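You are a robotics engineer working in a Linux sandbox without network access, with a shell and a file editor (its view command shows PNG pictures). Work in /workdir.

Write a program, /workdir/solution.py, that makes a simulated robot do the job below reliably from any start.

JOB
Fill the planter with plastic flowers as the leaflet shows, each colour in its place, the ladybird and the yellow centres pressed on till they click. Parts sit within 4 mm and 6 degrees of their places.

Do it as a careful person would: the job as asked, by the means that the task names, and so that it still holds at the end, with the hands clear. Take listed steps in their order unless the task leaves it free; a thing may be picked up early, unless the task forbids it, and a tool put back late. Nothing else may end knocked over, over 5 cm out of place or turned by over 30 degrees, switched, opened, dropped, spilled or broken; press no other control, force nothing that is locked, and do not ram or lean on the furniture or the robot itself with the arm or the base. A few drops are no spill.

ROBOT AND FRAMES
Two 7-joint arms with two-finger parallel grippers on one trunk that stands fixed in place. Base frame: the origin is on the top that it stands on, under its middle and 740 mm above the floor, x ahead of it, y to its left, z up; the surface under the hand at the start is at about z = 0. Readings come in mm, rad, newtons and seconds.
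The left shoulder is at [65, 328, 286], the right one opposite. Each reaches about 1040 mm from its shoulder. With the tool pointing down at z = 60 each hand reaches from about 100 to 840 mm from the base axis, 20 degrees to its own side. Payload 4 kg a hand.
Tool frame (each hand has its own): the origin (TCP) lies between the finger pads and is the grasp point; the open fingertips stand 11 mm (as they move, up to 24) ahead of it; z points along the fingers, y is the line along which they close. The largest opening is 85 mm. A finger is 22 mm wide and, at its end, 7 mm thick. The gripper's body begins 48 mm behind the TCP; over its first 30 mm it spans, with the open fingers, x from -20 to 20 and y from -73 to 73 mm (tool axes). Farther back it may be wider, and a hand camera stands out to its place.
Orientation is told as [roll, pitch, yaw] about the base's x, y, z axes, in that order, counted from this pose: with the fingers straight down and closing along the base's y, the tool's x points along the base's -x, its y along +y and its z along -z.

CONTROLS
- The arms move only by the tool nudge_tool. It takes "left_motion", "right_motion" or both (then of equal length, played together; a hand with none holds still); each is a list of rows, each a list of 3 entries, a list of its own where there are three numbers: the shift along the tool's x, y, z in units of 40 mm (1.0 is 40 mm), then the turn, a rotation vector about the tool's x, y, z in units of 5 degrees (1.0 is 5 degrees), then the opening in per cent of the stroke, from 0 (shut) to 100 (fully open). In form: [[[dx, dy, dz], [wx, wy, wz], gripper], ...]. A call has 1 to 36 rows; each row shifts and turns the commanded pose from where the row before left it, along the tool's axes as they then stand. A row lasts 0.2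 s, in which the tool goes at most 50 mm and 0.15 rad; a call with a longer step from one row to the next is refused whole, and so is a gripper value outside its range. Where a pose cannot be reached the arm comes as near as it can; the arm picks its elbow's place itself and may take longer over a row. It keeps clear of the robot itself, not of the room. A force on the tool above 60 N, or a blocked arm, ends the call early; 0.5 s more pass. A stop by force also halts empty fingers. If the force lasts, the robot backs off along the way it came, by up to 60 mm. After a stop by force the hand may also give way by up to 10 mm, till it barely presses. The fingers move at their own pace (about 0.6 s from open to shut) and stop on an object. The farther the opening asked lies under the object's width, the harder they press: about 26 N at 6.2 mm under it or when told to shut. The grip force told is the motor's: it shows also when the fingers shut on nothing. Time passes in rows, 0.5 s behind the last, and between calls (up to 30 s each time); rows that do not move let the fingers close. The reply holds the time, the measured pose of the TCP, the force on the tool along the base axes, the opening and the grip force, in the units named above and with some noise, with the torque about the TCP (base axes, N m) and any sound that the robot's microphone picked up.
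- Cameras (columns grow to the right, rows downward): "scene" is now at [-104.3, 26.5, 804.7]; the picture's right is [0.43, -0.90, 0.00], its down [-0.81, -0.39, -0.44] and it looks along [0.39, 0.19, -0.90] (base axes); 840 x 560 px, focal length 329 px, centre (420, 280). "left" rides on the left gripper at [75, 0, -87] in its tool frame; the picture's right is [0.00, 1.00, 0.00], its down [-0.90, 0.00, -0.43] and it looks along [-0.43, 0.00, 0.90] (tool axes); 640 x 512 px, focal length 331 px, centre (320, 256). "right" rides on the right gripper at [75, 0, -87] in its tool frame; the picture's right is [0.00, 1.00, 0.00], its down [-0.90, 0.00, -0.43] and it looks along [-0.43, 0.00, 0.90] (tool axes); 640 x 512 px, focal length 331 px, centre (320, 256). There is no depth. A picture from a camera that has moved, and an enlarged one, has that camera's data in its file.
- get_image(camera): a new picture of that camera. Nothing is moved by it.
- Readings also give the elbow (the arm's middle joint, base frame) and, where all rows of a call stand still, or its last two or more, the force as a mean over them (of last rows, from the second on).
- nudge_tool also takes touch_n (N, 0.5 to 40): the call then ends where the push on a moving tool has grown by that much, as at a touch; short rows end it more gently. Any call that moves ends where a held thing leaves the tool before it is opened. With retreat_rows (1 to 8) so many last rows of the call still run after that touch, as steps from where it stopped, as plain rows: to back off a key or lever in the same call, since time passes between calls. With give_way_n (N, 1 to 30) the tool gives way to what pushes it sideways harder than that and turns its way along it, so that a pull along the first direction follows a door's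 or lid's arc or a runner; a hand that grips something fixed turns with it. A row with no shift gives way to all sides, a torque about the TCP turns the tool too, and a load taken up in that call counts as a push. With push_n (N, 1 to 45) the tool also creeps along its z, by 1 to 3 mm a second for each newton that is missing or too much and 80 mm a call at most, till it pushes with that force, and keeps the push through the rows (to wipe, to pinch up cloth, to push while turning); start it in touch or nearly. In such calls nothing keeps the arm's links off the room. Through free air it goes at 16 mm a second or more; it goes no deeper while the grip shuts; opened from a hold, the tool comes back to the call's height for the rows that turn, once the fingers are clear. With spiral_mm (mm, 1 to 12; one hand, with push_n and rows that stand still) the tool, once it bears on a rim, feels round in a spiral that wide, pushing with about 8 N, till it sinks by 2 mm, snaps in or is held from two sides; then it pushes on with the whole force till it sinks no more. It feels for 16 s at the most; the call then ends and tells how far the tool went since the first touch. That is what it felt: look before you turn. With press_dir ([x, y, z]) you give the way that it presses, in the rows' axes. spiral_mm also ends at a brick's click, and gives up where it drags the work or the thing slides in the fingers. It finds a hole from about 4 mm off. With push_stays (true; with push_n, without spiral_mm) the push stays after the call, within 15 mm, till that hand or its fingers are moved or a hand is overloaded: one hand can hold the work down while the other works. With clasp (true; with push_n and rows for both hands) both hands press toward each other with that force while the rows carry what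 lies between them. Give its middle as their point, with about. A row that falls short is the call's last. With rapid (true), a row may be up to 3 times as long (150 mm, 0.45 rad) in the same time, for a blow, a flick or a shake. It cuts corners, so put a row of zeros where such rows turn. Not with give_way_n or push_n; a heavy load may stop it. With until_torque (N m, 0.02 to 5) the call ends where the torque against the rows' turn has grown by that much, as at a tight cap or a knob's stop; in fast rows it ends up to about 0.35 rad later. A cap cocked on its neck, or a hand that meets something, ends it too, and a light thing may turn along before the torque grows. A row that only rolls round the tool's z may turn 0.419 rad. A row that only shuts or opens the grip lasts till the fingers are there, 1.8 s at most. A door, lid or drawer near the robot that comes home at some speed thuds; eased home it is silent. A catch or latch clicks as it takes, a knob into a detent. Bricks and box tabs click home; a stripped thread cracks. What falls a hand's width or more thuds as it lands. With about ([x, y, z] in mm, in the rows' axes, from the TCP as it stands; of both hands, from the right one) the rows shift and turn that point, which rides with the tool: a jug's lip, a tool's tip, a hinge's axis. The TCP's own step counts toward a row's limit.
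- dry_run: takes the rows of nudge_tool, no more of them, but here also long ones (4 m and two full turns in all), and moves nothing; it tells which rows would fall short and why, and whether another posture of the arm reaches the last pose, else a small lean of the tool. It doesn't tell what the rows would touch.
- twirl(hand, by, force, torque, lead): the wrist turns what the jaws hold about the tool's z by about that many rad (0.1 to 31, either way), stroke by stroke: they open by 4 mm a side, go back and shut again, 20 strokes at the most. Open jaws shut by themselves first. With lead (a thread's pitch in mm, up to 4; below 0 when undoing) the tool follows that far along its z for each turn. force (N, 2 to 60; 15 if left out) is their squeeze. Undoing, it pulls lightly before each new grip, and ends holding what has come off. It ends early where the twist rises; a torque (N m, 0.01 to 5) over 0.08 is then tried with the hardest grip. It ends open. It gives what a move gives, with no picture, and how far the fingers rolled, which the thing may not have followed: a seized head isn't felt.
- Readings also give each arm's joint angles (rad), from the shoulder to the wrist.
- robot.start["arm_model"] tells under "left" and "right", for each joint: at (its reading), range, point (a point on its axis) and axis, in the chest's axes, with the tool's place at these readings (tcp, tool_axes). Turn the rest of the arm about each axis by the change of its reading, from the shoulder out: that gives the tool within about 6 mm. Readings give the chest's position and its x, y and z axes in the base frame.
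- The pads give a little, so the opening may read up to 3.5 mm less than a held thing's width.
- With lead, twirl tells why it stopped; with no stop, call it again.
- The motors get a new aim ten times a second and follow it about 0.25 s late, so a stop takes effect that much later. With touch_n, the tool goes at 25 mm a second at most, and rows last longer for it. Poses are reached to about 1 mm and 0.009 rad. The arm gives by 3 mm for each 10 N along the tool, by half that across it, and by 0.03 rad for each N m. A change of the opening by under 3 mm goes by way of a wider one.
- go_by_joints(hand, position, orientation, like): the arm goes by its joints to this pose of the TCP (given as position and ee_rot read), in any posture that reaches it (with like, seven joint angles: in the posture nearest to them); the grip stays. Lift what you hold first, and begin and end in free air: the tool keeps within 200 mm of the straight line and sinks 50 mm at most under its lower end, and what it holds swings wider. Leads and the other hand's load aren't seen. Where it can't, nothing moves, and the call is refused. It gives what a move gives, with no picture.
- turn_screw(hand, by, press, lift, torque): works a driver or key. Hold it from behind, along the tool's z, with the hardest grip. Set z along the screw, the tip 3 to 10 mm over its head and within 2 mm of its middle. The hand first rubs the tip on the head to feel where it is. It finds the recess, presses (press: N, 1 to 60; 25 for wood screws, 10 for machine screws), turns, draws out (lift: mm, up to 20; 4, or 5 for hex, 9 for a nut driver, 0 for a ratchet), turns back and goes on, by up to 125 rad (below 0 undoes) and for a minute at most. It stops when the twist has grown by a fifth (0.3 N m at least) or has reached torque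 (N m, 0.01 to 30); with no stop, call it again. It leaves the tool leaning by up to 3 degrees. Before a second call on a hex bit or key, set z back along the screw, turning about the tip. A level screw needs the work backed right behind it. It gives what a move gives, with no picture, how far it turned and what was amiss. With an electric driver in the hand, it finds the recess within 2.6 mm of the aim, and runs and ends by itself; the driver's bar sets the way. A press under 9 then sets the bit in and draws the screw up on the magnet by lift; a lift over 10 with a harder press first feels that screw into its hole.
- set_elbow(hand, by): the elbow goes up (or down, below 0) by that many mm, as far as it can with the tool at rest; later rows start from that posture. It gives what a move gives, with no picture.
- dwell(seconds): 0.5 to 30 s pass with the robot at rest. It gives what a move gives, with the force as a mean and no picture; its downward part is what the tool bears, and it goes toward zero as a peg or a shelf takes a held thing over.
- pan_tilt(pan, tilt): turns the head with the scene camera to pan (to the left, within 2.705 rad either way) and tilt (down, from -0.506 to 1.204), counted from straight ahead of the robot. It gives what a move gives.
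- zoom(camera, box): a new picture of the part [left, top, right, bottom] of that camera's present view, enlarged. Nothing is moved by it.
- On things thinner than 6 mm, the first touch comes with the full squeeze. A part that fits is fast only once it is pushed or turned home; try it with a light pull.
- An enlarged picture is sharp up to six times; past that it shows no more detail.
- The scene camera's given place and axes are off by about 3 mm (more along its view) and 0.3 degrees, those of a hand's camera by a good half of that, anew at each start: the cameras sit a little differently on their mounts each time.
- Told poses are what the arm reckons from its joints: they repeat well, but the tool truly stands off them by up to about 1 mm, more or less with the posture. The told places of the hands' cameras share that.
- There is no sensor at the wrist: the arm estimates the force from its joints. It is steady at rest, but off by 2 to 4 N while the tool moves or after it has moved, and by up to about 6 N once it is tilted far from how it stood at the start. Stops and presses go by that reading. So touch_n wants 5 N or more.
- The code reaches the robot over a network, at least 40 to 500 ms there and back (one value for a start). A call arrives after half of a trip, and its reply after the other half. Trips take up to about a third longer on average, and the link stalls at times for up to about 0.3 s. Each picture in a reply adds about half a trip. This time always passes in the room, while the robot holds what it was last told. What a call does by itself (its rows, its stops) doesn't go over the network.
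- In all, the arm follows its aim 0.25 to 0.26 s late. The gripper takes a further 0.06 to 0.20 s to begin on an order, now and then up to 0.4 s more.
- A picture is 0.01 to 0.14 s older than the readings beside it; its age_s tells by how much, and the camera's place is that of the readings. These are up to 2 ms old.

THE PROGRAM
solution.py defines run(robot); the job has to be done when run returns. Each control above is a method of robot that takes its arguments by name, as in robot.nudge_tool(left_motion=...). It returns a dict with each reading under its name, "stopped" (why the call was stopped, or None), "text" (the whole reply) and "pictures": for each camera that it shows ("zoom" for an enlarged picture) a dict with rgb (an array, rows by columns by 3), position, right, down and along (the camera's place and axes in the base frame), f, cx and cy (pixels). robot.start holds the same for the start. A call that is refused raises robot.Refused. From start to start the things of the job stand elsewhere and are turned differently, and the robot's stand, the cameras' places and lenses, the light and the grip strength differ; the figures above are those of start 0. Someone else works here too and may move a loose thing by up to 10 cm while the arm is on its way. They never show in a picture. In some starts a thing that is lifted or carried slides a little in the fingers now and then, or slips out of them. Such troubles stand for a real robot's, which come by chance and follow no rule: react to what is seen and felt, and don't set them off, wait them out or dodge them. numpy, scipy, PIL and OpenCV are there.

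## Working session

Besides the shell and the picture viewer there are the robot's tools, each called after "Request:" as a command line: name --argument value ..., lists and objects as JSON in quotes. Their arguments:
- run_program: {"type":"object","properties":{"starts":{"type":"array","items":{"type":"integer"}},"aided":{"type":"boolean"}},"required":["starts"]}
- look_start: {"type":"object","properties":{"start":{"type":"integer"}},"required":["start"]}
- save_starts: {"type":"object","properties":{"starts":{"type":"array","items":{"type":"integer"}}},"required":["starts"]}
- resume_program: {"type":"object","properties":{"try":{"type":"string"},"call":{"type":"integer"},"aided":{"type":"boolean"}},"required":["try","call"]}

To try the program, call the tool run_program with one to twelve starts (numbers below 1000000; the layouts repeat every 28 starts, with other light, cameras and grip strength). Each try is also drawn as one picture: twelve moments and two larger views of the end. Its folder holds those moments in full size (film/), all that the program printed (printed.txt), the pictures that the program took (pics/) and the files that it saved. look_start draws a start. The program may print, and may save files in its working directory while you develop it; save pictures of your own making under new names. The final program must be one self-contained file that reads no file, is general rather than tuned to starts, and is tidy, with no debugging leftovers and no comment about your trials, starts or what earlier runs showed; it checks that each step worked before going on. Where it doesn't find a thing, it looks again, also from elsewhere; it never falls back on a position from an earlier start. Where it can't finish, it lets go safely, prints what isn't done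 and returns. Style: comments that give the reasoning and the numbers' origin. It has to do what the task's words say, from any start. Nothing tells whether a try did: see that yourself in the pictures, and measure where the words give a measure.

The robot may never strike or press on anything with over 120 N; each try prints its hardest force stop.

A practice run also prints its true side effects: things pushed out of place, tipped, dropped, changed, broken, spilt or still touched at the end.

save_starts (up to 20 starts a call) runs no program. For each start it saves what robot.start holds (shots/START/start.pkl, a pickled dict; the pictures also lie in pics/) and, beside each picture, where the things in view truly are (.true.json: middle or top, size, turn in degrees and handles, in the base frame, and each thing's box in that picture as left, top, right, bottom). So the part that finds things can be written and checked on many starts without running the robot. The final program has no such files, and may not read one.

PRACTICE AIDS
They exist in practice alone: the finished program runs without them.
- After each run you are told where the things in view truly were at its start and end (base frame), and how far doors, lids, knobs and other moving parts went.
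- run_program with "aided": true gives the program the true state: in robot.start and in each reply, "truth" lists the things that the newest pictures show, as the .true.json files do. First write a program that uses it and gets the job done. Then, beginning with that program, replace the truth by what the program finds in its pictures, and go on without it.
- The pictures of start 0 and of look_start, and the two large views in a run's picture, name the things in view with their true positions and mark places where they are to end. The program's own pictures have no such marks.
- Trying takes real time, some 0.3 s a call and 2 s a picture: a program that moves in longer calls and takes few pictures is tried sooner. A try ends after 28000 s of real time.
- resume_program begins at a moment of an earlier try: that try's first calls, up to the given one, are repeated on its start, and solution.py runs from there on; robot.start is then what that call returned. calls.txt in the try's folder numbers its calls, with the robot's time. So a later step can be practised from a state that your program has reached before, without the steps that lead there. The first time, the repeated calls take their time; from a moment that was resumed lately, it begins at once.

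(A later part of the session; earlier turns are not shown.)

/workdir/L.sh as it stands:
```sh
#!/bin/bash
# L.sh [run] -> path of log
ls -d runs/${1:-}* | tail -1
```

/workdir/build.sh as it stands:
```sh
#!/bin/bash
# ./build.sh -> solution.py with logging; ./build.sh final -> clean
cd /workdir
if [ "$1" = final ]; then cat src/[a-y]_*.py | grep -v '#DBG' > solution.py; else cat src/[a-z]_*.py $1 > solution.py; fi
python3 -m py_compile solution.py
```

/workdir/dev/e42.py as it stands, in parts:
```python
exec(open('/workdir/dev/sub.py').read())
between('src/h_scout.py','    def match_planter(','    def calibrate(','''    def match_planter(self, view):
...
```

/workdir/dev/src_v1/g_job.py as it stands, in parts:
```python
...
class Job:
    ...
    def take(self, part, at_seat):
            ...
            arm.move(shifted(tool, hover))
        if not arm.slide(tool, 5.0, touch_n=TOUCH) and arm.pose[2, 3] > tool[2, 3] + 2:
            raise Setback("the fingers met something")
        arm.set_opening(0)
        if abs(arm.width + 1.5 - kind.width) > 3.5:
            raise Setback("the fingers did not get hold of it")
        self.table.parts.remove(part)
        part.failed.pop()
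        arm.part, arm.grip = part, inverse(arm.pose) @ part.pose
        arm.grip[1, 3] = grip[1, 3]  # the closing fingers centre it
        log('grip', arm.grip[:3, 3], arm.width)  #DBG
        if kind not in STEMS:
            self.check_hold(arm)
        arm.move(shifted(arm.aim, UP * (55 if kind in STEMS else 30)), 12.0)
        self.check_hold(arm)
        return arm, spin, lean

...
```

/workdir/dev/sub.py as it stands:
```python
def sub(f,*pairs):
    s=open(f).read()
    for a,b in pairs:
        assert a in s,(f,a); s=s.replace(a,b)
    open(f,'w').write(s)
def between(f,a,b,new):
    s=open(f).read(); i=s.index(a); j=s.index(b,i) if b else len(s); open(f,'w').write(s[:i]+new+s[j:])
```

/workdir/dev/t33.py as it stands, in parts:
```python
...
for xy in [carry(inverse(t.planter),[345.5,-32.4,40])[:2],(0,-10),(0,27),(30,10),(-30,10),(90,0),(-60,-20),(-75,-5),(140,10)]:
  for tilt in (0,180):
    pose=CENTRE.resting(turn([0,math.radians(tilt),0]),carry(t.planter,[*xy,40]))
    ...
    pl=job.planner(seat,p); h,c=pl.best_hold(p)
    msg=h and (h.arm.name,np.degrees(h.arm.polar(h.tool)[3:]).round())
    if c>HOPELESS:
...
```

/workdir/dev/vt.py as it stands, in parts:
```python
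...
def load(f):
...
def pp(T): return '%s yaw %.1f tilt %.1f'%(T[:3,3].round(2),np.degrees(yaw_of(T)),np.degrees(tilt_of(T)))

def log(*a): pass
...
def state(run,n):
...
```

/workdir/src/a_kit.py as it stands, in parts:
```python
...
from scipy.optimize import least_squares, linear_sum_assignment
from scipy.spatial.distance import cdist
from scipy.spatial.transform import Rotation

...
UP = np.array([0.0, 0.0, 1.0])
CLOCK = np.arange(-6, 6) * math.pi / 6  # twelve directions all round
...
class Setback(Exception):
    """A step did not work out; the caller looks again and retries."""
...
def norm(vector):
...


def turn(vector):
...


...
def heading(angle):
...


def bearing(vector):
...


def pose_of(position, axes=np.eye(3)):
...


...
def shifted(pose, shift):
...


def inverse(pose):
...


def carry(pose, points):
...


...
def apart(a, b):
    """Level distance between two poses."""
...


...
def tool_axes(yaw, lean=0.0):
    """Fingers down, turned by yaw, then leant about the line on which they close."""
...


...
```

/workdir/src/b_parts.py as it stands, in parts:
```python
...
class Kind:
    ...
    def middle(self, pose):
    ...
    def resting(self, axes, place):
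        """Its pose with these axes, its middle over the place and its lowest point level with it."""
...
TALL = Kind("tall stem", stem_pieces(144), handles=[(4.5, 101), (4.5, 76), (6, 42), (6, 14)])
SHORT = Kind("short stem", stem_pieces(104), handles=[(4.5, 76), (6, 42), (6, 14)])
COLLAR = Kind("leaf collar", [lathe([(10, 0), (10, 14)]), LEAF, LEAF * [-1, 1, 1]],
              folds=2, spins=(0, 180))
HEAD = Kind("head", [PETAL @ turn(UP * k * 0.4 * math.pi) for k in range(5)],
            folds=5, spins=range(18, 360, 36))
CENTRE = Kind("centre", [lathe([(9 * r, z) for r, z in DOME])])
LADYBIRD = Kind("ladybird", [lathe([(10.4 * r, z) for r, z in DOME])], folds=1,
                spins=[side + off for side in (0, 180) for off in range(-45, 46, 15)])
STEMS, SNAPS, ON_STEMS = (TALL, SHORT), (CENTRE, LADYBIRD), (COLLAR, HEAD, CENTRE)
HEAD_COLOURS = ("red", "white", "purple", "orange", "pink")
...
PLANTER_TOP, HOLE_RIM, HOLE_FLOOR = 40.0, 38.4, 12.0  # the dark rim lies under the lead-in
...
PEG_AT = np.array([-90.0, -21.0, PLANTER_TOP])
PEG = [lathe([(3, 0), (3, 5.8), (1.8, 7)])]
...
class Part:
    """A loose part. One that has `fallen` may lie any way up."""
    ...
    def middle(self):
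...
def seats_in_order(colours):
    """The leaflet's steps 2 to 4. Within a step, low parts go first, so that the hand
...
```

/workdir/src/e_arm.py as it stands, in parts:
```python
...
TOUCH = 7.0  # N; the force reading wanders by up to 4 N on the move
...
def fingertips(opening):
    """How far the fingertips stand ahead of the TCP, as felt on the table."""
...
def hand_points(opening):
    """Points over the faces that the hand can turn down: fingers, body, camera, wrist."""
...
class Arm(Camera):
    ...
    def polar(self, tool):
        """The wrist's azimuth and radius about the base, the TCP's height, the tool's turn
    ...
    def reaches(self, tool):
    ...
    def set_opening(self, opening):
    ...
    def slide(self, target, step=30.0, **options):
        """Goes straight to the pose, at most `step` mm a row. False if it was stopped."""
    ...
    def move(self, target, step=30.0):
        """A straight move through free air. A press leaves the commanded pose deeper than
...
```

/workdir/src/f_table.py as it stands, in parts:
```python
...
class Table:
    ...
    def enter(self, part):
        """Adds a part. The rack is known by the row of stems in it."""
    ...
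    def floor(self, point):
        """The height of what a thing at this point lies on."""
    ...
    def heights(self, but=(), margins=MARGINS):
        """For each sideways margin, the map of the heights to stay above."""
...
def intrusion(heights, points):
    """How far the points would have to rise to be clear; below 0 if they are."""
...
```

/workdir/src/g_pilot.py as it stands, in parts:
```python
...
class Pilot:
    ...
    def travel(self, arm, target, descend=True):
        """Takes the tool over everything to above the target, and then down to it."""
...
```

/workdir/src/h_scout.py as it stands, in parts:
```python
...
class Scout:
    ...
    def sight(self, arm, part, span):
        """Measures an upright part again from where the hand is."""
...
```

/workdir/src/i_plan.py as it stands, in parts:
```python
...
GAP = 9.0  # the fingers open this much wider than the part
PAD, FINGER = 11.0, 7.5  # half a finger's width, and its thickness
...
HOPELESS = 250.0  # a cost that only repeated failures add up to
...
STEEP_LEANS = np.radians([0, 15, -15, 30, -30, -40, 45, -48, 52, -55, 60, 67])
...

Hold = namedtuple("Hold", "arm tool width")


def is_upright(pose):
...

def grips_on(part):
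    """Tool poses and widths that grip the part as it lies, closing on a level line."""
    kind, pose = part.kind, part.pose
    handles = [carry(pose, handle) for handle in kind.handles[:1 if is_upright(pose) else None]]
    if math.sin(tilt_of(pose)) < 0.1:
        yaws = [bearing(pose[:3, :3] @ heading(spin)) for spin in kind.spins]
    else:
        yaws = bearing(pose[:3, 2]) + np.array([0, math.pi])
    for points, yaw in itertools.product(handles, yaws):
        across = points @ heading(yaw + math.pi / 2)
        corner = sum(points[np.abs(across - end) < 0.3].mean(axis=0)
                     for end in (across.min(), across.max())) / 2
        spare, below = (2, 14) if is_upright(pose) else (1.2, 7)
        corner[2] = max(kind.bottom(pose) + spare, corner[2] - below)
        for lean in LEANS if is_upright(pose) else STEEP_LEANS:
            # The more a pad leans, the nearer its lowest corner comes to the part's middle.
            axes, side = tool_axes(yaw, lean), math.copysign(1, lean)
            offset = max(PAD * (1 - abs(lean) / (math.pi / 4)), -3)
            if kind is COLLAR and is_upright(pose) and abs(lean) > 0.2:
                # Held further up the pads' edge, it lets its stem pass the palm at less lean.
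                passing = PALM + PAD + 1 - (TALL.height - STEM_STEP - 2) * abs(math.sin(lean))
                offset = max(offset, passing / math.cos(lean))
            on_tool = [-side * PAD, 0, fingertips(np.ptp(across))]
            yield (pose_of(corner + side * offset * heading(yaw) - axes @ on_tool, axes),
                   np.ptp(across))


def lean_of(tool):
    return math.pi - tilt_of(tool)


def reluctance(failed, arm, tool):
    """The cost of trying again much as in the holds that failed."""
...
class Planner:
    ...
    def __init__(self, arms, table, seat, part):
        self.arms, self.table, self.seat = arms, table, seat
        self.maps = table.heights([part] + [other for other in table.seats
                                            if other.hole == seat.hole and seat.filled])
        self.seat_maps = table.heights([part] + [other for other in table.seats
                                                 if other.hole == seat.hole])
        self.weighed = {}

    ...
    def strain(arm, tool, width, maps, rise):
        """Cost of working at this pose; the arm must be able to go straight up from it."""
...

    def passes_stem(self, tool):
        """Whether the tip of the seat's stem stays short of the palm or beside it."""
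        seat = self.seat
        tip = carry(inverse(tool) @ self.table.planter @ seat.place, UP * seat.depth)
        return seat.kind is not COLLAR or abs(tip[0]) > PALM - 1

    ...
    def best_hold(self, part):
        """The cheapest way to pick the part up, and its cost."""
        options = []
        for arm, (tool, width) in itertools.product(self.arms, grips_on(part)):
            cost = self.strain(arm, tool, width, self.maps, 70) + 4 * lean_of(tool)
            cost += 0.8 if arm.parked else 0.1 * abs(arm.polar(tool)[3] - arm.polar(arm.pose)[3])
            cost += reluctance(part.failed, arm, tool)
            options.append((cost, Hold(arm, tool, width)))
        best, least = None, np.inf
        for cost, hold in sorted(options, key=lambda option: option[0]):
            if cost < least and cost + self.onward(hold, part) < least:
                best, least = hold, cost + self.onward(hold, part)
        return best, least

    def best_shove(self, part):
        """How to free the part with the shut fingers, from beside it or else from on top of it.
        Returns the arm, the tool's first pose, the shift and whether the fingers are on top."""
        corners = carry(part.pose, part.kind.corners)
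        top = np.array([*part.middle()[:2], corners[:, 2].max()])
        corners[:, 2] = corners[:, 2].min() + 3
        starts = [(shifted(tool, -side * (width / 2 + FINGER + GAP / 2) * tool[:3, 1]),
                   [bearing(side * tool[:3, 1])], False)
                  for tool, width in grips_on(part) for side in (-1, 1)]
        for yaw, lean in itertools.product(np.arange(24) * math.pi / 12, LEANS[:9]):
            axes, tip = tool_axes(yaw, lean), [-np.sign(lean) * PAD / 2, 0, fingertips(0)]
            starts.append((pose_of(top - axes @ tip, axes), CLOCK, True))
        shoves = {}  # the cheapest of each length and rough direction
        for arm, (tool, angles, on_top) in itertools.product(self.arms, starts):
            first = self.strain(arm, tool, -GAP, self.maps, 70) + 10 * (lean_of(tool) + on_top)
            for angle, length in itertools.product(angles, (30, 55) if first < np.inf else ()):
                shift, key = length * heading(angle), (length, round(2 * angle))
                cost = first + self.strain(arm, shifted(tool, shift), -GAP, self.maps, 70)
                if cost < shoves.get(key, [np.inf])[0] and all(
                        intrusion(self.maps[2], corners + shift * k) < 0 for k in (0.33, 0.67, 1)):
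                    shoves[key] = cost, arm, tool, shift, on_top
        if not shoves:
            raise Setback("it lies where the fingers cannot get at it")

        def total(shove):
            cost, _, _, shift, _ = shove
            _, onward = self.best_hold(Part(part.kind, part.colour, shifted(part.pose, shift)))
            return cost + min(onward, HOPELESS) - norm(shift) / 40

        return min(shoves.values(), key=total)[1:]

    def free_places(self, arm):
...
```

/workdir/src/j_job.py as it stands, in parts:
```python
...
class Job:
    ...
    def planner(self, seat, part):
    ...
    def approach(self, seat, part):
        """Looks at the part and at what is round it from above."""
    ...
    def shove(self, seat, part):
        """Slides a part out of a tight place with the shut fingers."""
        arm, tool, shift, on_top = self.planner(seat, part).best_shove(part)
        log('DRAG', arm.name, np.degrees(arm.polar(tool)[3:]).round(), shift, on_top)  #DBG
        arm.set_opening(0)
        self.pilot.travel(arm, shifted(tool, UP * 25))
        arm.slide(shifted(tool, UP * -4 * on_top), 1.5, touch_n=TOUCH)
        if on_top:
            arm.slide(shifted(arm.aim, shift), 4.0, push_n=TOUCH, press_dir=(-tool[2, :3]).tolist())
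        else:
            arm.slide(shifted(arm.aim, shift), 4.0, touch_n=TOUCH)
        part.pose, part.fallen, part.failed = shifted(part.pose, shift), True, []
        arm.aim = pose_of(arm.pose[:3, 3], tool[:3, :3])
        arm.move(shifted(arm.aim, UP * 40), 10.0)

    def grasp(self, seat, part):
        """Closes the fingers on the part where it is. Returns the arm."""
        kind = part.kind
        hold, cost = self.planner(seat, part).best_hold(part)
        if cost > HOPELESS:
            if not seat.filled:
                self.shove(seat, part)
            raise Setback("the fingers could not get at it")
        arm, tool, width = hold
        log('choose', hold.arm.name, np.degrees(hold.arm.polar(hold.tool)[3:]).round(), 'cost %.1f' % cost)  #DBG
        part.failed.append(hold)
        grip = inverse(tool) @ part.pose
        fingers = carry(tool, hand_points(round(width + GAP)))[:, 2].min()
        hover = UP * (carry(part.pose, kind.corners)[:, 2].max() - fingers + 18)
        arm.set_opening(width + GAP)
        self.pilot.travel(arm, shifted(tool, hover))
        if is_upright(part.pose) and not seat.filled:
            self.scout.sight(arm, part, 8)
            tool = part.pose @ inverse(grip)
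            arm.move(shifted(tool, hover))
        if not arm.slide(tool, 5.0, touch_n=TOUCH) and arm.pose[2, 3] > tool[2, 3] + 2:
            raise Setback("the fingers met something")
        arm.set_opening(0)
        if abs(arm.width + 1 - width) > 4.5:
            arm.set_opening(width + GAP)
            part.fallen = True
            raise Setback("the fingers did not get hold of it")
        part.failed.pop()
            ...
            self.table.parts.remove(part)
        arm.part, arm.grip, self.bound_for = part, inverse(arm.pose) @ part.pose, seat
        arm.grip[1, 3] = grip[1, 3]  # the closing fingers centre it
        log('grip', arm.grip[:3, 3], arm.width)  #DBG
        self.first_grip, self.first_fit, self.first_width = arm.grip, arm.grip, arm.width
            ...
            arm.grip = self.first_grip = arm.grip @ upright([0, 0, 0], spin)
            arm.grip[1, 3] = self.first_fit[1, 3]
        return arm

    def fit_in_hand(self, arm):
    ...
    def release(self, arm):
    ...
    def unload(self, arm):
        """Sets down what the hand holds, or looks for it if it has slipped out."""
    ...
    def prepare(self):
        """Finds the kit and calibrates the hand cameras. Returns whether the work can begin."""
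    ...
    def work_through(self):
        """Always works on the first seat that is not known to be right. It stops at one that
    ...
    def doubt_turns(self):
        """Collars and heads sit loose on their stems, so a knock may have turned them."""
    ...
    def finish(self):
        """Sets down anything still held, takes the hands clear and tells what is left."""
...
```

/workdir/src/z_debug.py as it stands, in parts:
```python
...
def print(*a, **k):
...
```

```bash
cd /workdir && cp -r src src_bak_034 && cat > dev/e43.py <<'E'
exec(open('/workdir/dev/sub.py').read())
sub('src/a_kit.py',('from scipy.spatial.distance import cdist\n','from scipy.spatial import KDTree\nfrom scipy.spatial.distance import cdist\n'))
sub('src/i_plan.py',
('''Hold = namedtuple("Hold", "arm tool width")
''','''# `way_out` is the level shift that takes the hand out from under the flowers, if it is there.
Hold = namedtuple("Hold", "arm tool width way_out", defaults=[np.zeros(3)])
'''),
('''    def passes_stem(self, tool):
''','''    @functools.cached_property
    def flowers(self):
        """Points all over the planted parts, and the map of heights without those."""
        planted = [seat for seat in self.table.seats if seat.filled]
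        pieces = [carry(self.table.planter @ seat.place, piece)
                  for seat in planted for piece in seat.kind.pieces]
        points = [piece * [1, 1, 0] + UP * z for piece in pieces for z in
                  np.linspace(piece[:, 2].min(), piece[:, 2].max(), 2 + int(np.ptp(piece[:, 2]) / 4))]
        return KDTree(np.vstack(points)), self.table.heights([self.part, *planted], [2])[2]

    def way_under(self, arm, tool, width):
        """The level shift by which the hand backs out from this pose under the flowers. None if
        it would touch one, which the map of heights cannot tell."""
        flowers, ground = self.flowers
        hand, way = carry(tool, hand_points(round(width + GAP))), heading(bearing(-tool[:3, 2]))
        for back in range(0, 80, 4):
            points = hand + back * way
            if (not arm.reaches(shifted(tool, back * way)) or intrusion(ground, points) > 0
                    or flowers.query(points, distance_upper_bound=5)[0].min() < 4.5):
                break
            if intrusion(self.maps[12], points) < 0:
                return back * way
        return None

    def passes_stem(self, tool):
'''),
('''        self.arms, self.table, self.seat = arms, table, seat
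''','''        self.arms, self.table, self.seat, self.part = arms, table, seat, part
'''),
('''        for arm, (tool, width) in itertools.product(self.arms, grips_on(part)):
            cost = self.strain(arm, tool, width, self.maps, 70) + 4 * lean_of(tool)
''','''        sheltered = (self.table.floor(part.middle()) == PLANTER_TOP and part.kind in ON_STEMS
                     and not self.seat.filled)
        for arm, (tool, width) in itertools.product(self.arms, grips_on(part)):
            way_out = self.way_under(arm, tool, width) if sheltered else None
            way_out = np.zeros(3) if way_out is None else way_out
            cost = self.strain(arm, shifted(tool, way_out), width, self.maps, 70)
            cost += 4 * lean_of(tool) + 0.4 * norm(way_out)
'''),
('Hold(arm, tool, width)))\n        best, least','Hold(arm, tool, width, way_out)))\n        best, least'),
)
E
python3 dev/e43.py; sed -i 's/\.round())$/.round(),norm(h.way_out))/; s/for tilt in (0,180)/for tilt in (0,90,180)/' dev/t33.py; python3 dev/t33.py
```

```text
yellow centre of flower 3 [11.66 34.44 40.  ]
[12. 34.] 0 inf it lies where the fingers cannot get at it 3.3s
[12. 34.] 90 inf it lies where the fingers cannot get at it 0.7s
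[12. 34.] 180 139 ('right', array([140.,  45.]), 28.0) 1.2s
[  0 -10] 0 inf it lies where the fingers cannot get at it 3.4s
[  0 -10] 90 129 ('right', array([-76.,  30.]), 28.0) 0.6s
[  0 -10] 180 148 ('right', array([-76.,  30.]), 32.0) 1.5s
[ 0 27] 0 27 ('right', array([-32., -40.]), 36.0) 2.0s
[ 0 27] 90 inf it lies where the fingers cannot get at it 0.7s
[ 0 27] 180 143 ('right', array([149.,  45.]), 36.0) 1.5s
[30 10] 0 inf it lies where the fingers cannot get at it 3.4s
[30 10] 90 inf it lies where the fingers cannot get at it 0.7s
[30 10] 180 inf it lies where the fingers cannot get at it 2.2s
[-30  10] 0 inf it lies where the fingers cannot get at it 3.4s
[-30  10] 90 inf it lies where the fingers cannot get at it 0.7s
[-30  10] 180 inf it lies where the fingers cannot get at it 2.2s
[90  0] 0 inf it lies where the fingers cannot get at it 2.9s
[90  0] 90 inf it lies where the fingers cannot get at it 0.7s
[90  0] 180 inf it lies where the fingers cannot get at it 2.0s
[-60 -20] 0 inf it lies where the fingers cannot get at it 2.9s
[-60 -20] 90 inf it lies where the fingers cannot get at it 0.7s
[-60 -20] 180 inf it lies where the fingers cannot get at it 2.2s
[-75  -5] 0 inf it lies where the fingers cannot get at it 3.3s
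[-75  -5] 90 inf it lies where the fingers cannot get at it 0.7s
[-75  -5] 180 inf it lies where the fingers cannot get at it 2.2s
[140  10] 0 18 ('right', array([-103.,  -20.]), 0.0) 1.8s
[140  10] 90 inf it lies where the fingers cannot get at it 0.6s
[140  10] 180 136 ('right', array([-70., -55.]), 32.0) 1.1s
```

```bash
cd /workdir && cat > dev/t34.py <<'E'
exec(open('/workdir/dev/vt.py').read())
job=state('034_start33',3); t=job.table
seat=next(s for s in t.seats if not s.checked); print(pp(t.planter))
LEANS=STEEP_LEANS
for xy in [(12,34),(0,-10),(30,10),(-60,-20),(90,0)]:
    pose=CENTRE.resting(t.planter[:3,:3],carry(t.planter,[*xy,40]))
    p=Part(CENTRE,'yellow',pose,True); pl=job.planner(seat,p); fl,gr=pl.flowers
    print(xy); res={}
    for tool,w in grips_on(p):
        hand=carry(tool,hand_points(round(w+GAP))); d=fl.query(hand)[0].min(); g=intrusion(gr,hand)
        lean=round(math.degrees(job.arms[0].polar(tool)[4])); r=[a.reaches(tool) for a in job.arms]
        side=int(np.sign((inverse(t.planter)@tool)[1,2]))
        if d>2: res.setdefault((side,lean),[]).append((round(d),round(g),'L'*int(r[0])+'R'*int(r[1])))
    for k in sorted(res): print('   ',k,res[k])
E
python3 dev/t34.py
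```

```text
[311.15 -20.5    0.  ] yaw -90.4 tilt 0.0
(12, 34)
    (-1, -55) [(2, -2, 'R'), (8, 23, 'R'), (4, 29, 'LR')]
    (-1, -48) [(7, -2, 'LR'), (3, -2, 'LR')]
    (-1, -40) [(3, -2, 'LR')]
    (-1, -30) [(3, -2, 'LR')]
    (-1, 30) [(3, -2, 'LR')]
    (-1, 45) [(5, -2, 'LR'), (3, -2, 'LR')]
    (-1, 52) [(8, -2, 'LR'), (3, -2, 'LR')]
    (-1, 60) [(7, 7, 'R'), (9, 59, 'R'), (5, 88, 'LR')]
    (-1, 67) [(7, -2, 'R'), (10, 94, 'R'), (10, 132, 'R'), (7, 141, ''), (3, 132, 'L')]
(0, -10)
    (1, -55) [(4, 674, 'LR'), (8, 694, 'LR'), (4, -2, 'L')]
    (1, -48) [(3, 621, 'LR'), (8, 644, 'LR'), (3, -2, 'L')]
    (1, -40) [(7, -2, 'LR'), (3, -2, 'LR')]
    (1, -30) [(5, -2, 'LR')]
    (1, 30) [(5, -2, 'LR')]
    (1, 45) [(3, 606, 'R'), (8, 612, ''), (3, -2, 'L')]
    (1, 52) [(4, 657, ''), (8, 665, ''), (4, -2, 'L')]
    (1, 60) [(4, 713, ''), (9, 732, ''), (4, -2, '')]
    (1, 67) [(6, 760, 'L'), (10, 769, ''), (6, -2, 'R')]
(30, 10)
(-60, -20)
    (1, -55) [(2, -2, 'L')]
    (1, 67) [(3, -2, 'L')]
(90, 0)
    (1, -55) [(3, -2, 'L')]
    (1, 52) [(2, -2, 'L')]
    (1, 60) [(3, -2, 'L')]
    (1, 67) [(3, -2, '')]
```

```bash
cd /workdir && cp src_bak_034/i_plan.py src/i_plan.py && cat > dev/e44.py <<'E'
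exec(open('/workdir/dev/sub.py').read())
sub('src/i_plan.py',
('''def lean_of(tool):
''','''def touches_on(part, leans):
    """Tool poses with the shut fingertips on top of the part."""
    top = np.array([*part.middle()[:2], carry(part.pose, part.kind.corners)[:, 2].max()])
    for yaw, lean in itertools.product(np.arange(24) * math.pi / 12, leans):
        axes, edge = tool_axes(yaw, lean), PAD * np.clip(-lean / 0.5, -1, 1)
        yield pose_of(top - axes @ [edge, 0, fingertips(0)], axes)


def lean_of(tool):
'''),
('''Hold = namedtuple("Hold", "arm tool width")
''','''Hold = namedtuple("Hold", "arm tool width")
# The shut fingers come to `tool` from the offset `entry`, and then go on by `shift`.
Shove = namedtuple("Shove", "arm tool entry shift on_top")
'''),
('''        """How to free the part with the shut fingers, from beside it or else from on top of it.
        Returns the arm, the tool's first pose, the shift and whether the fingers are on top."""
        corners = carry(part.pose, part.kind.corners)
        top = np.array([*part.middle()[:2], corners[:, 2].max()])
''','''        """How to free the part with the shut fingers, from beside it or else from on top of it."""
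        corners = carry(part.pose, part.kind.corners)
'''),
('''        for yaw, lean in itertools.product(np.arange(24) * math.pi / 12, LEANS[:9]):
            axes, tip = tool_axes(yaw, lean), [-np.sign(lean) * PAD / 2, 0, fingertips(0)]
            starts.append((pose_of(top - axes @ tip, axes), CLOCK, True))
''','''        starts += [(tool, CLOCK, True) for tool in touches_on(part, LEANS[:9])]
'''),
('''shoves[key] = cost, arm, tool, shift, on_top
        if not shoves:
            raise Setback("it lies where the fingers cannot get at it")

        def total(shove):
            cost, _, _, shift, _ = shove
            _, onward = self.best_hold(Part(part.kind, part.colour, shifted(part.pose, shift)))
            return cost + min(onward, HOPELESS) - norm(shift) / 40

        return min(shoves.values(), key=total)[1:]
''','''shoves[key] = cost, Shove(arm, tool, UP * 25, shift, on_top)

        def total(option):
            cost, shove = option
            moved = Part(part.kind, part.colour, shifted(part.pose, shove.shift))
            return cost + min(self.best_hold(moved)[1], HOPELESS) - norm(shove.shift) / 40

        return min(shoves.values(), key=total)[1] if shoves else self.best_rake(part)

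    def best_rake(self, part):
        """How to draw the part off the planter, reaching in under the flowers from the side. The
        map of heights cannot tell the room there, so it is measured to points on the flowers."""
        table = self.table
        planted = [seat for seat in table.seats if seat.filled]
        pieces = [carry(table.planter @ seat.place, piece)
                  for seat in planted for piece in seat.kind.pieces]
        points = [piece * [1, 1, 0] + UP * z for piece in pieces
                  for z in np.arange(piece[:, 2].min(), piece[:, 2].max() + 2, 2)]
        flowers = KDTree(np.vstack([carry(table.planter, PEG_AT + PEG[0]), *points]))
        ground = table.heights([part, *planted], [2])[2]
        best, least = None, np.inf
        for tool in touches_on(part, STEEP_LEANS[3:]):
            out = heading(bearing(-tool[:3, 2]))
            shift = out * next(length for length in itertools.count(10, 5)
                               if not table.floor(part.middle() + (length - 20) * out))
            hand = carry(tool, hand_points(0)) + UP * 2
            sweep = np.vstack([hand + step for step in np.linspace(0, shift, 12)])
            room = min(flowers.query(sweep, distance_upper_bound=15)[0].min(), 15)
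            if room < 3 or intrusion(ground, sweep) > 0:
                continue
            for arm in filter(lambda arm: arm.reaches(tool), self.arms):
                cost = (self.strain(arm, shifted(tool, shift), -GAP, self.maps, 70) + 100 / room
                        + norm(shift) / 10 + reluctance(part.failed, arm, tool))
                if cost < least:
                    best, least = Shove(arm, tool, shift + UP * 4, shift, True), cost
        if best is None:
            raise Setback("it lies where the fingers cannot get at it")
        return best
'''))
sub('src/i_plan.py',('itertools.count(10, 5)','itertools.count(20, 5)'))
sub('src/j_job.py',('arm, tool, shift, on_top = self','arm, tool, entry, shift, on_top = self'),
('''        self.pilot.travel(arm, shifted(tool, UP * 25))
''','''        self.pilot.travel(arm, shifted(tool, entry))
        if not arm.slide(shifted(tool, UP * entry[2]), 4.0, touch_n=TOUCH):
            part.failed.append(Hold(arm, tool, 0))
            arm.move(shifted(tool, entry), 10.0)
            raise Setback("the fingers met something")
'''))
E
python3 dev/e44.py; cat > dev/t33.py <<'E'
exec(open('/workdir/dev/vt.py').read())
job=state('034_start33',3); t=job.table
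seat=next(s for s in t.seats if not s.checked)
for xy in [(12,34),(0,-10),(0,27),(30,10),(-30,10),(90,0),(-60,-20),(-75,-5),(140,10),(17,10),(45,12),(-60,-8)]:
  for tilt in (0,90):
    pose=CENTRE.resting(turn([0,math.radians(tilt),0]),carry(t.planter,[*xy,40]))
    p=Part(CENTRE,'yellow',pose,True); t.parts.append(p); t0=time.time()
    pl=job.planner(seat,p); h,c=pl.best_hold(p)
    msg=h and (h.arm.name,np.degrees(h.arm.polar(h.tool)[3:]).round())
    if c>HOPELESS:
        try: s=pl.best_shove(p); msg=('shove',s.arm.name,np.degrees(s.arm.polar(s.tool)[3:]).round(),s.entry.round(),(s.shift@t.planter[:3,:3]).round())
        except Setback as e: msg=e
    print(np.round(xy),tilt,'%.0f'%c,str(msg).replace('array',''),'%.1fs'%(time.time()-t0)); t.parts.remove(p)
E
python3 dev/t33.py
```

```text
[12 34] 0 inf it lies where the fingers cannot get at it 10.7s
[12 34] 90 inf it lies where the fingers cannot get at it 8.8s
[  0 -10] 0 inf it lies where the fingers cannot get at it 10.7s
[  0 -10] 90 inf it lies where the fingers cannot get at it 8.9s
[ 0 27] 0 inf it lies where the fingers cannot get at it 10.2s
[ 0 27] 90 inf it lies where the fingers cannot get at it 8.8s
[30 10] 0 inf it lies where the fingers cannot get at it 9.6s
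[30 10] 90 inf it lies where the fingers cannot get at it 8.6s
[-30  10] 0 inf it lies where the fingers cannot get at it 9.9s
[-30  10] 90 inf it lies where the fingers cannot get at it 8.7s
[90  0] 0 inf it lies where the fingers cannot get at it 9.3s
[90  0] 90 inf it lies where the fingers cannot get at it 7.3s
[-60 -20] 0 inf ('shove', 'left', ([131.,  60.]), ([-32., -32.,   4.]), ([ 32., -32.,   0.])) 10.1s
[-60 -20] 90 inf ('shove', 'right', ([ 60., -55.]), ([-35.,  20.,   4.]), ([-20., -35.,   0.])) 8.7s
[-75  -5] 0 inf it lies where the fingers cannot get at it 9.8s
[-75  -5] 90 inf ('shove', 'right', ([-120.,   60.]), ([-52.,  30.,   4.]), ([-30., -52.,   0.])) 8.1s
[140  10] 0 18 ('right', ([-103.,  -20.])) 0.7s
[140  10] 90 inf it lies where the fingers cannot get at it 6.2s
[17 10] 0 inf it lies where the fingers cannot get at it 9.9s
[17 10] 90 inf it lies where the fingers cannot get at it 8.3s
[45 12] 0 inf it lies where the fingers cannot get at it 9.5s
[45 12] 90 inf it lies where the fingers cannot get at it 8.3s
[-60  -8] 0 inf it lies where the fingers cannot get at it 9.5s
[-60  -8] 90 inf it lies where the fingers cannot get at it 8.0s
```

```bash
cd /workdir && cp src_bak_034/i_plan.py src/i_plan.py && cp src_bak_034/j_job.py src/j_job.py && cat > dev/e45.py <<'E'
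exec(open('/workdir/dev/sub.py').read())
sub('src/i_plan.py',
('''Hold = namedtuple("Hold", "arm tool width")
''','''# `way_out` is the level shift that takes the hand out from under the flowers, if it is there.
Hold = namedtuple("Hold", "arm tool width way_out", defaults=[np.zeros(3)])
'''),
('''def grips_on(part):
''','''def grips_on(part, steep=False):
'''),
('in LEANS if is_upright(pose) else STEEP_LEANS','in LEANS if is_upright(pose) and not steep else STEEP_LEANS'),
('''    def passes_stem(self, tool):
''','''    @functools.cached_property
    def flowers(self):
        """Points all over the planted parts, and the map of heights without those parts."""
        table = self.table
        planted = [seat for seat in table.seats if seat.filled]
        pieces = [carry(table.planter @ seat.place, piece)
                  for seat in planted for piece in seat.kind.pieces]
        points = [piece * [1, 1, 0] + UP * z for piece in pieces
                  for z in np.arange(piece[:, 2].min(), piece[:, 2].max() + 2, 3)]
        return KDTree(np.vstack(points)), table.heights([self.part, *planted], [2])[2]

    def way_out(self, arm, tool, width):
        """The level shift by which the hand backs out from this pose under the flowers, where the
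        map of heights shows no room. It is nil if the hand would touch one of them."""
        flowers, ground = self.flowers
        hand = carry(tool, hand_points(round(width + GAP)))
        for shift in np.outer(range(0, 80, 4), heading(bearing(-tool[:3, 2]))):
            if (not arm.reaches(shifted(tool, shift)) or intrusion(ground, hand + shift) > 0
                    or flowers.query(hand + shift, distance_upper_bound=3)[0].min() < 3):
                break
            if intrusion(self.maps[12], hand + shift) < 0:
                return shift
        return np.zeros(3)

    def passes_stem(self, tool):
'''),
('''        self.arms, self.table, self.seat = arms, table, seat
''','''        self.arms, self.table, self.seat, self.part = arms, table, seat, part
'''),
('''        for arm, (tool, width) in itertools.product(self.arms, grips_on(part)):
            cost = self.strain(arm, tool, width, self.maps, 70) + 4 * lean_of(tool)
''','''        sheltered = (part.kind in ON_STEMS and not self.seat.filled
                     and self.table.floor(part.middle()) == PLANTER_TOP)
        for arm, (tool, width) in itertools.product(self.arms, grips_on(part, sheltered)):
            way_out = self.way_out(arm, tool, width) if sheltered else np.zeros(3)
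            cost = self.strain(arm, shifted(tool, way_out), width, self.maps, 70)
            cost += 4 * lean_of(tool) + 0.4 * norm(way_out)
'''),
('Hold(arm, tool, width)))\n        best, least','Hold(arm, tool, width, way_out)))\n        best, least'),
)
between('src/j_job.py','''        arm, tool, width = hold
''','''        if not arm.slide(tool, 5.0''','''        arm, tool, width, way_out = hold
        log('choose', hold.arm.name, np.degrees(hold.arm.polar(hold.tool)[3:]).round(), 'cost %.1f' % cost, way_out)  #DBG
        part.failed.append(hold)
        grip = inverse(tool) @ part.pose
        fingers = carry(tool, hand_points(round(width + GAP)))[:, 2].min()
        hover = way_out + UP * (carry(part.pose, part.kind.corners)[:, 2].max() - fingers + 18)
        arm.set_opening(width + GAP)
        self.pilot.travel(arm, shifted(tool, hover))
        if way_out.any():
            arm.move(shifted(tool, way_out + UP * 2), 10.0)
        elif is_upright(part.pose) and not seat.filled:
            self.scout.sight(arm, part, 8)
            tool = part.pose @ inverse(grip)
            arm.move(shifted(tool, hover))
        self.bound_for = seat
        try:
            self.close_on(part, arm, tool, width)
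        finally:
            if way_out.any():
                arm.move(shifted(tool, way_out + UP * 4), 5.0)
        return arm

    def close_on(self, part, arm, tool, width):
        """Slides the open fingers round the part, shuts them and notes how they hold it."""
        kind = part.kind
''')
sub('src/j_job.py',('''        """Closes the fingers on the part where it is. Returns the arm."""
        kind = part.kind
''','''        """Takes hold of the part where it is. Returns the arm."""
'''),
('and arm.pose[2, 3] > tool[2, 3] + 2:','and norm((arm.pose - tool)[:3, 3]) > 2.5:'),
('''        arm.part, arm.grip, self.bound_for = part, inverse(arm.pose) @ part.pose, seat
        arm.grip[1, 3] = grip[1, 3]  # the closing fingers centre it
''','''        arm.part, arm.grip = part, inverse(arm.pose) @ part.pose
        arm.grip[1, 3] = (inverse(tool) @ part.pose)[1, 3]  # the closing fingers centre it
'''),
('''            arm.grip[1, 3] = self.first_fit[1, 3]
        return arm
''','''            arm.grip[1, 3] = self.first_fit[1, 3]
'''))
E
python3 dev/e45.py; cat > dev/t33.py <<'E'
exec(open('/workdir/dev/vt.py').read())
job=state('034_start33',3); t=job.table
seat=next(s for s in t.seats if not s.checked)
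for y in (34,27,18,10,0,-10,-20,-30):
  row=''
  for x in (0,15,30,45,60,75,90,120,140):
    pose=CENTRE.resting(turn([0,math.radians(180*(x%30==0)),0]),carry(t.planter,[x,y,40]))
    p=Part(CENTRE,'yellow',pose,True); t.parts.append(p); t0=time.time()
    pl=job.planner(seat,p); h,c=pl.best_hold(p); t.parts.remove(p)
    row+='%4.0f/%-3s'%(c,h and int(norm(h.way_out)) or '')
  print(y,row)
E
python3 dev/t33.py
```

```text
34  139/28   25/27  139/28   21/27  140/28   23/28  138/24  136/16   10/12 
27  143/36  inf/    143/36  inf/    143/36  inf/    inf/    140/24   19/24 
18  inf/    inf/    inf/    inf/    inf/    inf/    inf/    inf/    inf/   
10  inf/    inf/    inf/    inf/    inf/    inf/    inf/    144/52   18/32 
0  inf/    inf/    inf/    inf/    137/40  inf/    inf/    132/28  inf/   
-10  138/32   56/32  140/39  inf/    138/36   26/32  131/24  129/20   12/16 
-20  127/24   19/24  135/28   18/19  133/24   18/20  128/16  124/8     9/8  
-30  124/16   10/12  128/12   10/12  130/16    9/8   124/8   121/      6/   
```

```bash
cd /workdir && cat > dev/mkresume.py <<'E'
# python3 dev/mkresume.py 034_start33 2  -> exp/res.py ; prints the call number
import sys,gzip,pickle,base64,re,zlib
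run,n=sys.argv[1],int(sys.argv[2])
d=pickle.load(gzip.open('runs/%s/state_%02d.pkl.gz'%(run,n))); st=d.pop('start'); d['pan']=st['head pan, tilt']
d['table']['bare']=d['table']['bare'][::3].astype('int16')
blob=base64.b64encode(zlib.compress(pickle.dumps(d),9)).decode()
open('exp/res.py','w').write('''
import base64, zlib
def _run(robot):
    d = pickle.loads(zlib.decompress(base64.b64decode(%r)))
    job = Job(robot); t = job.table; t.__dict__.update(d['table']); t.ceiling = d['ceiling'].astype(np.float32); t.bare = t.bare.astype(float)
    job.scout.ahead = 0.7 * d['pan'][0]
    K = {k.name: k for k in (TALL, SHORT, COLLAR, HEAD, CENTRE, LADYBIRD)}; P = lambda p: p and Part(K[p[0]], *p[1:])
    t.parts = [P(p) for p in d['parts']]; t.seats = seats_in_order(HEAD_COLOURS)
    for s, v in zip(t.seats, d['seats']): s.filled, s.home, s.checked, s.attempts = v
    for a in job.arms: a.__dict__.update(d['arms'][a.name][0]); a.part = P(d['arms'][a.name][1])
    job.bound_for = next(s for s in t.seats if not s.checked)
    job.work_through(); job.doubt_turns(); job.work_through(); job.finish()
'''%blob)
L=open('runs/%s/log.txt'%run).read().split('\n'); i=[k for k,l in enumerate(L) if l.startswith('PRINT') and l.endswith('[%d]'%n)][0]
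t=[l for l in L[:i] if l.startswith('  . ')][-1].split()[2]; print(L[i][:100],t,len(blob))
for l in open('runs/%s/calls.txt'%run):
    if re.search(r'\b%d(\.\d)?\b'%int(float(t)),l[4:60]): print(l[:100].strip())
E
python3 dev/mkresume.py 034_start33 2; head -3 runs/034_start33/calls.txt | cut -c1-150; ./build.sh exp/res.py
```

```text
PRINT The yellow centre of flower 3: the left arm did not arrive (stopped (left hand): the held thin 988.8 38564
651 988.8 s go_by_joints
1 2.0 s nudge_tool
2 3.9 s nudge_tool
3 5.1 s pan_tilt
```

Request:
resume_program --try "034_start33" --call 651 --aided true

```text
start 33: the program crashed; ended at 989 s after 0 calls; force stops 0; side effects: none; picture: runs/035_start33/film.png
truly, at the start (base frame, mm): marbled planter middle [310.0, -21.0, 24.0], turned -90.0 degrees; tall stem middle [442.0, -237.0, 78.0], turned -106.0 degrees; flower head middle [293.0, 188.0, 6.0], turned -107.0 degrees; leaf collar middle [477.0, 116.0, 7.0], turned -77.0 degrees; short stem middle [418.0, -326.0, 58.0], turned -106.0 degrees; flower head middle [113.0, 147.0, 6.0], turned -18.0 degrees; tall stem middle [430.0, -281.0, 78.0], turned -106.0 degrees; flower head middle [224.0, 72.0, 6.0], turned -110.0 degrees; leaf collar middle [219.0, 352.0, 7.0], turned 81.0 degrees; short stem middle [455.0, -193.0, 58.0], turned -106.0 degrees; flower head middle [441.0, 311.0, 6.0], turned -101.0 degrees; tall stem middle [405.0, -370.0, 78.0], turned -106.0 degrees; flower head middle [441.0, -78.0, 6.0], turned 128.0 degrees; leaf collar middle [402.0, 136.0, 7.0], turned -4.0 degrees; flower centre middle [430.0, 52.0, 7.0], turned 79.0 degrees; flower centre middle [183.0, -73.0, 7.0], turned 180.0 degrees
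truly, at the end (base frame, mm): marbled planter middle [311.0, -21.0, 24.0], turned -90.0 degrees; tall stem middle [322.0, 99.0, 84.0], turned -148.0 degrees; flower head middle [320.0, 101.0, 143.0], turned 125.0 degrees; leaf collar middle [321.0, -20.0, 77.0], turned 89.0 degrees; short stem middle [320.0, -81.0, 64.0], turned -151.0 degrees; flower head middle [322.0, 37.0, 103.0], turned -91.0 degrees; leaf collar middle [320.0, -140.0, 77.0], turned 90.0 degrees; flower head middle [318.0, -81.0, 103.0], turned -165.0 degrees; tall stem middle [320.0, -140.0, 84.0], turned -61.0 degrees; flower head middle [441.0, -78.0, 6.0], turned 128.0 degrees; leaf collar middle [321.0, 100.0, 77.0], turned 90.0 degrees; flower centre middle [322.0, 99.0, 156.0], turned 93.0 degrees; flower centre middle [320.0, -81.0, 116.0], turned 133.0 degrees; flower centre middle [321.0, 39.0, 116.0], turned 84.0 degrees; flower centre middle [541.0, -386.0, 7.0], turned 60.0 degrees; ladybird middle [290.0, 70.0, 47.0], turned -90.0 degrees
Traceback (most recent call last):
  File "solution.py", line 2409, in run
    try: _run(robot)
         ~~~~^^^^^^^
  File "solution.py", line 2427, in _run
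    job = Job(robot); t = job.table; t.__dict__.update(d['table']); t.ceiling = d['ceiling'].astype(np.float32); t.bare = t.bare.astype(float)
  File "solution.py", line 2414, in _job_init
    def _job_init(self, robot): _init(self, robot); JOB.append(self)
                                ~~~~~^^^^^^^^^^^^^
  File "solution.py", line 1966, in __init__
    self.arms = [Arm(robot, "left"), Arm(robot, "right")]
                 ~~~^^^^^^^^^^^^^^^
  File "solution.py", line 882, in __init__
    super().__init__(robot, name)
    ~~~~~~~~~~~~~~~~^^^^^^^^^^^^^
  File "solution.py", line 856, in __init__
    self.lens = View(robot.start["pictures"][name])
                     ~~~~~~~~~~~~~~~~~~~~~~~^^^^^^
KeyError: 'left'

During handling of the above exception, another exception occurred:

Traceback (most recent call last):
  File "solution.py", line 2411, in run
    log(traceback.format_exc()); print('CRASH', repr(e))
                                 ~~~~~^^^^^^^^^^^^^^^^^^
  File "solution.py", line 2397, in print
    log('PRINT', *a, '[%d]' % dump() if len(DUMPS) < 40 else '')
                              ~~~~^^
  File "solution.py", line 2417, in dump
    job = JOB[0]; t = job.table; P = lambda p: p and (p.kind.name, p.colour, p.pose, p.fallen)
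          ~~~^^^
IndexError: list index out of range
```

```bash
cd /workdir && sed -i "s/^    job = Job(robot); t = job.table/    robot.start['pictures'] = {c: robot.get_image(camera=c)['pictures'][c] for c in ('scene', 'left', 'right')}\n&/" dev/mkresume.py && python3 dev/mkresume.py 034_start33 2 && ./build.sh exp/res.py
```

```text
PRINT The yellow centre of flower 3: the left arm did not arrive (stopped (left hand): the held thin 988.8 38564
651 988.8 s go_by_joints
```

Request:
resume_program --try "034_start33" --call 651 --aided true

```text
start 33: the program ran to its end; ended at 1473 s after 277 calls; force stops 0; side effects: none; picture: runs/036_start33/film.png
truly, at the start (base frame, mm): marbled planter middle [310.0, -21.0, 24.0], turned -90.0 degrees; tall stem middle [442.0, -237.0, 78.0], turned -106.0 degrees; flower head middle [293.0, 188.0, 6.0], turned -107.0 degrees; leaf collar middle [477.0, 116.0, 7.0], turned -77.0 degrees; short stem middle [418.0, -326.0, 58.0], turned -106.0 degrees; flower head middle [113.0, 147.0, 6.0], turned -18.0 degrees; tall stem middle [430.0, -281.0, 78.0], turned -106.0 degrees; flower head middle [224.0, 72.0, 6.0], turned -110.0 degrees; leaf collar middle [219.0, 352.0, 7.0], turned 81.0 degrees; short stem middle [455.0, -193.0, 58.0], turned -106.0 degrees; flower head middle [441.0, 311.0, 6.0], turned -101.0 degrees; tall stem middle [405.0, -370.0, 78.0], turned -106.0 degrees; flower head middle [441.0, -78.0, 6.0], turned 128.0 degrees; leaf collar middle [402.0, 136.0, 7.0], turned -4.0 degrees; flower centre middle [430.0, 52.0, 7.0], turned 79.0 degrees; flower centre middle [183.0, -73.0, 7.0], turned 180.0 degrees
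truly, at the end (base frame, mm): marbled planter middle [311.0, -21.0, 24.0], turned -90.0 degrees; tall stem middle [322.0, 99.0, 84.0], turned -148.0 degrees; flower head middle [320.0, 101.0, 143.0], turned 125.0 degrees; leaf collar middle [320.0, -21.0, 77.0], turned 90.0 degrees; short stem middle [320.0, -81.0, 64.0], turned -151.0 degrees; flower head middle [322.0, 37.0, 103.0], turned -91.0 degrees; tall stem middle [321.0, -21.0, 84.0], turned -63.0 degrees; flower head middle [321.0, -23.0, 143.0], turned -90.0 degrees; leaf collar middle [320.0, -140.0, 77.0], turned 90.0 degrees; short stem middle [321.0, 39.0, 64.0], turned -166.0 degrees; flower head middle [319.0, -82.0, 103.0], turned -163.0 degrees; tall stem middle [320.0, -140.0, 84.0], turned -61.0 degrees; flower head middle [318.0, -139.0, 143.0], turned 125.0 degrees; leaf collar middle [321.0, 100.0, 77.0], turned 90.0 degrees; flower centre middle [322.0, 99.0, 156.0], turned 93.0 degrees; flower centre middle [321.0, -21.0, 156.0], turned 171.0 degrees
The planter is finished.
```

```bash
cd /workdir && ./build.sh; grep '^#\|PRINT\|=====\|DROPPED\|choose\|DRAG\|SET' $(./L.sh)/log.txt | head -50 | cut -c1-120
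```

```text
===== yellow centre of flower 3 2 cpu 1 real 3
DROPPED [272.1  -20.05 182.13] yaw 51.3 tilt 0.1
#1 scan lost centre [ 46.23 -53.3    9.  ] yaw -123.1 tilt 90.0 share 1.00
#2 examine centre [ 40.66 -62.23   9.  ] yaw 57.4 tilt 90.0 share 1.00
#3 examine centre [ 40.66 -62.23   9.  ] yaw 57.4 tilt 90.0 share 1.00
DRAG left [ 50. -20.] [ 47.63 -27.5    0.  ] True
PRINT The yellow centre of flower 3: the fingers could not get at it. [1]
===== yellow centre of flower 3 3 cpu 11 real 55
#4 examine centre [ 64.51 -77.03   9.  ] yaw 60.3 tilt 90.0 share 1.00
#5 examine centre [ 64.51 -77.03   9.  ] yaw 60.3 tilt 90.0 share 1.00
choose right [-16. -40.] cost 69.5 [0. 0. 0.]
PRINT The yellow centre of flower 3: the fingers did not get hold of it. [2]
===== yellow centre of flower 3 4 cpu 17 real 86
#6 examine centre [ 69.51 -79.72   8.99] yaw 60.6 tilt 90.0 share 1.00
#7 examine centre [ 69.51 -79.72   8.99] yaw 60.6 tilt 90.0 share 1.00
choose right [-15. -40.] cost 72.8 [0. 0. 0.]
#8 hold centre [ 69.9  -80.02   9.16] yaw 54.2 tilt 89.7 share 1.00
===== yellow centre of flower 3 5 cpu 24 real 112
SET DOWN [196. -12.   0.] yaw 0.1 tilt 0.0 [-83.  15.]
#9 examine centre [196.32 -12.72  -0.01] yaw -0.9 tilt 0.0 share 1.00
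#10 examine centre [196.32 -12.72  -0.01] yaw -0.9 tilt 0.0 share 1.00
#11 sight centre [196.55 -12.63   0.01] yaw -0.9 tilt 0.0 share 1.00
choose left [-8.  0.] cost 0.0 [0. 0. 0.]
#12 sight centre [196.25 -12.57   0.06] yaw -0.9 tilt 0.0 share 1.00
#13 hold centre [196.77 -11.75   0.17] yaw -0.8 tilt 0.0 share 1.00
#14 hold centre [283.99 -10.36 181.42] yaw 59.4 tilt 0.0 share 1.00
#15 planter  [312.02 -20.77   0.  ] yaw -90.6 tilt 0.0 share 1.00
#16 tip tall stem [321.09 -21.6   12.  ] yaw 0.0 tilt 0.0 share 1.00
#17 hold centre [321.29 -21.28 162.14] yaw 59.4 tilt 0.0 share 1.00
#18 placed centre [321.33 -21.22 149.12] yaw -90.6 tilt 0.0 share 1.00
===== pink head of flower 5 1 cpu 35 real 169
#19 sight head [442.82 -79.97  -0.08] yaw -15.8 tilt 0.0 share 0.85
choose left [49.  0.] cost 0.1 [0. 0. 0.]
#20 sight head [442.58 -79.77  -0.16] yaw -15.6 tilt 0.0 share 0.82
#21 hold head [441.96 -80.06  -0.81] yaw -14.6 tilt 2.4 share 0.86
#22 hold head [ 280.83 -138.29  181.92] yaw -18.9 tilt 1.2 share 0.87
#23 planter  [312.16 -21.13   0.  ] yaw -90.7 tilt 0.0 share 0.99
#24 tip tall stem [ 320.03 -141.12   12.  ] yaw 0.0 tilt 0.0 share 1.00
#25 hold head [ 320.05 -140.89  161.86] yaw -18.4 tilt 2.3 share 0.87
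#26 placed head [ 319.61 -140.96  135.91] yaw -90.4 tilt 0.0 share 0.84
===== yellow centre of flower 5 1 cpu 42 real 197
#27 sight centre [ 541.33 -385.36    0.01] yaw 0.0 tilt 0.0 share 1.00
choose right [7. 0.] cost 0.0 [0. 0. 0.]
#28 sight centre [ 540.79 -385.59   -0.07] yaw 0.0 tilt 0.0 share 1.00
#29 hold centre [ 540.46 -384.88   -0.26] yaw 0.0 tilt 0.0 share 1.00
#30 hold centre [ 283.5  -150.51  182.  ] yaw 14.2 tilt 0.0 share 1.00
#31 planter  [313.23 -19.76   0.  ] yaw -90.8 tilt 0.0 share 0.92
#32 planter  [311.71 -20.72   0.  ] yaw -90.8 tilt 0.0 share 0.92
#33 planter  [313.23 -19.76   0.  ] yaw -90.8 tilt 0.0 share 0.92
#34 planter  [311.71 -20.72   0.  ] yaw -90.8 tilt 0.0 share 0.92
```

```bash
cd /workdir && cat > exp/shelter.py <<'E'

def _run(robot):
    job = Job(robot); job.prepare(); t = job.table
    seat = t.seats[-1]
    for xy in [(12, 31), (-45, -18), (66, -12)]:
        try:
            part = min([p for p in t.parts if p.kind is CENTRE and not p.fallen], key=lambda p: apart(p.pose, t.planter))
            job.approach(seat, part); arm = job.grasp(seat, part); arm.move(shifted(arm.aim, UP * 70), 12.0)
            tool = shifted(arm.aim, carry(t.planter, [*xy, 40]) - (arm.aim @ arm.grip)[:3, 3])
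            job.pilot.travel(arm, shifted(tool, UP * 20)); arm.slide(tool, 2.5, touch_n=TOUCH)
            part = job.release(arm); part.fallen = True; t.enter(part); arm.move(shifted(arm.aim, UP * 60), 10.0)
        except Setback as e:
            print('exp', e)
            for arm in job.arms: job.unload(arm)
    job.work_through(); job.doubt_turns(); job.work_through(); job.finish()
E
./build.sh exp/shelter.py
```

```text
(no output)
```

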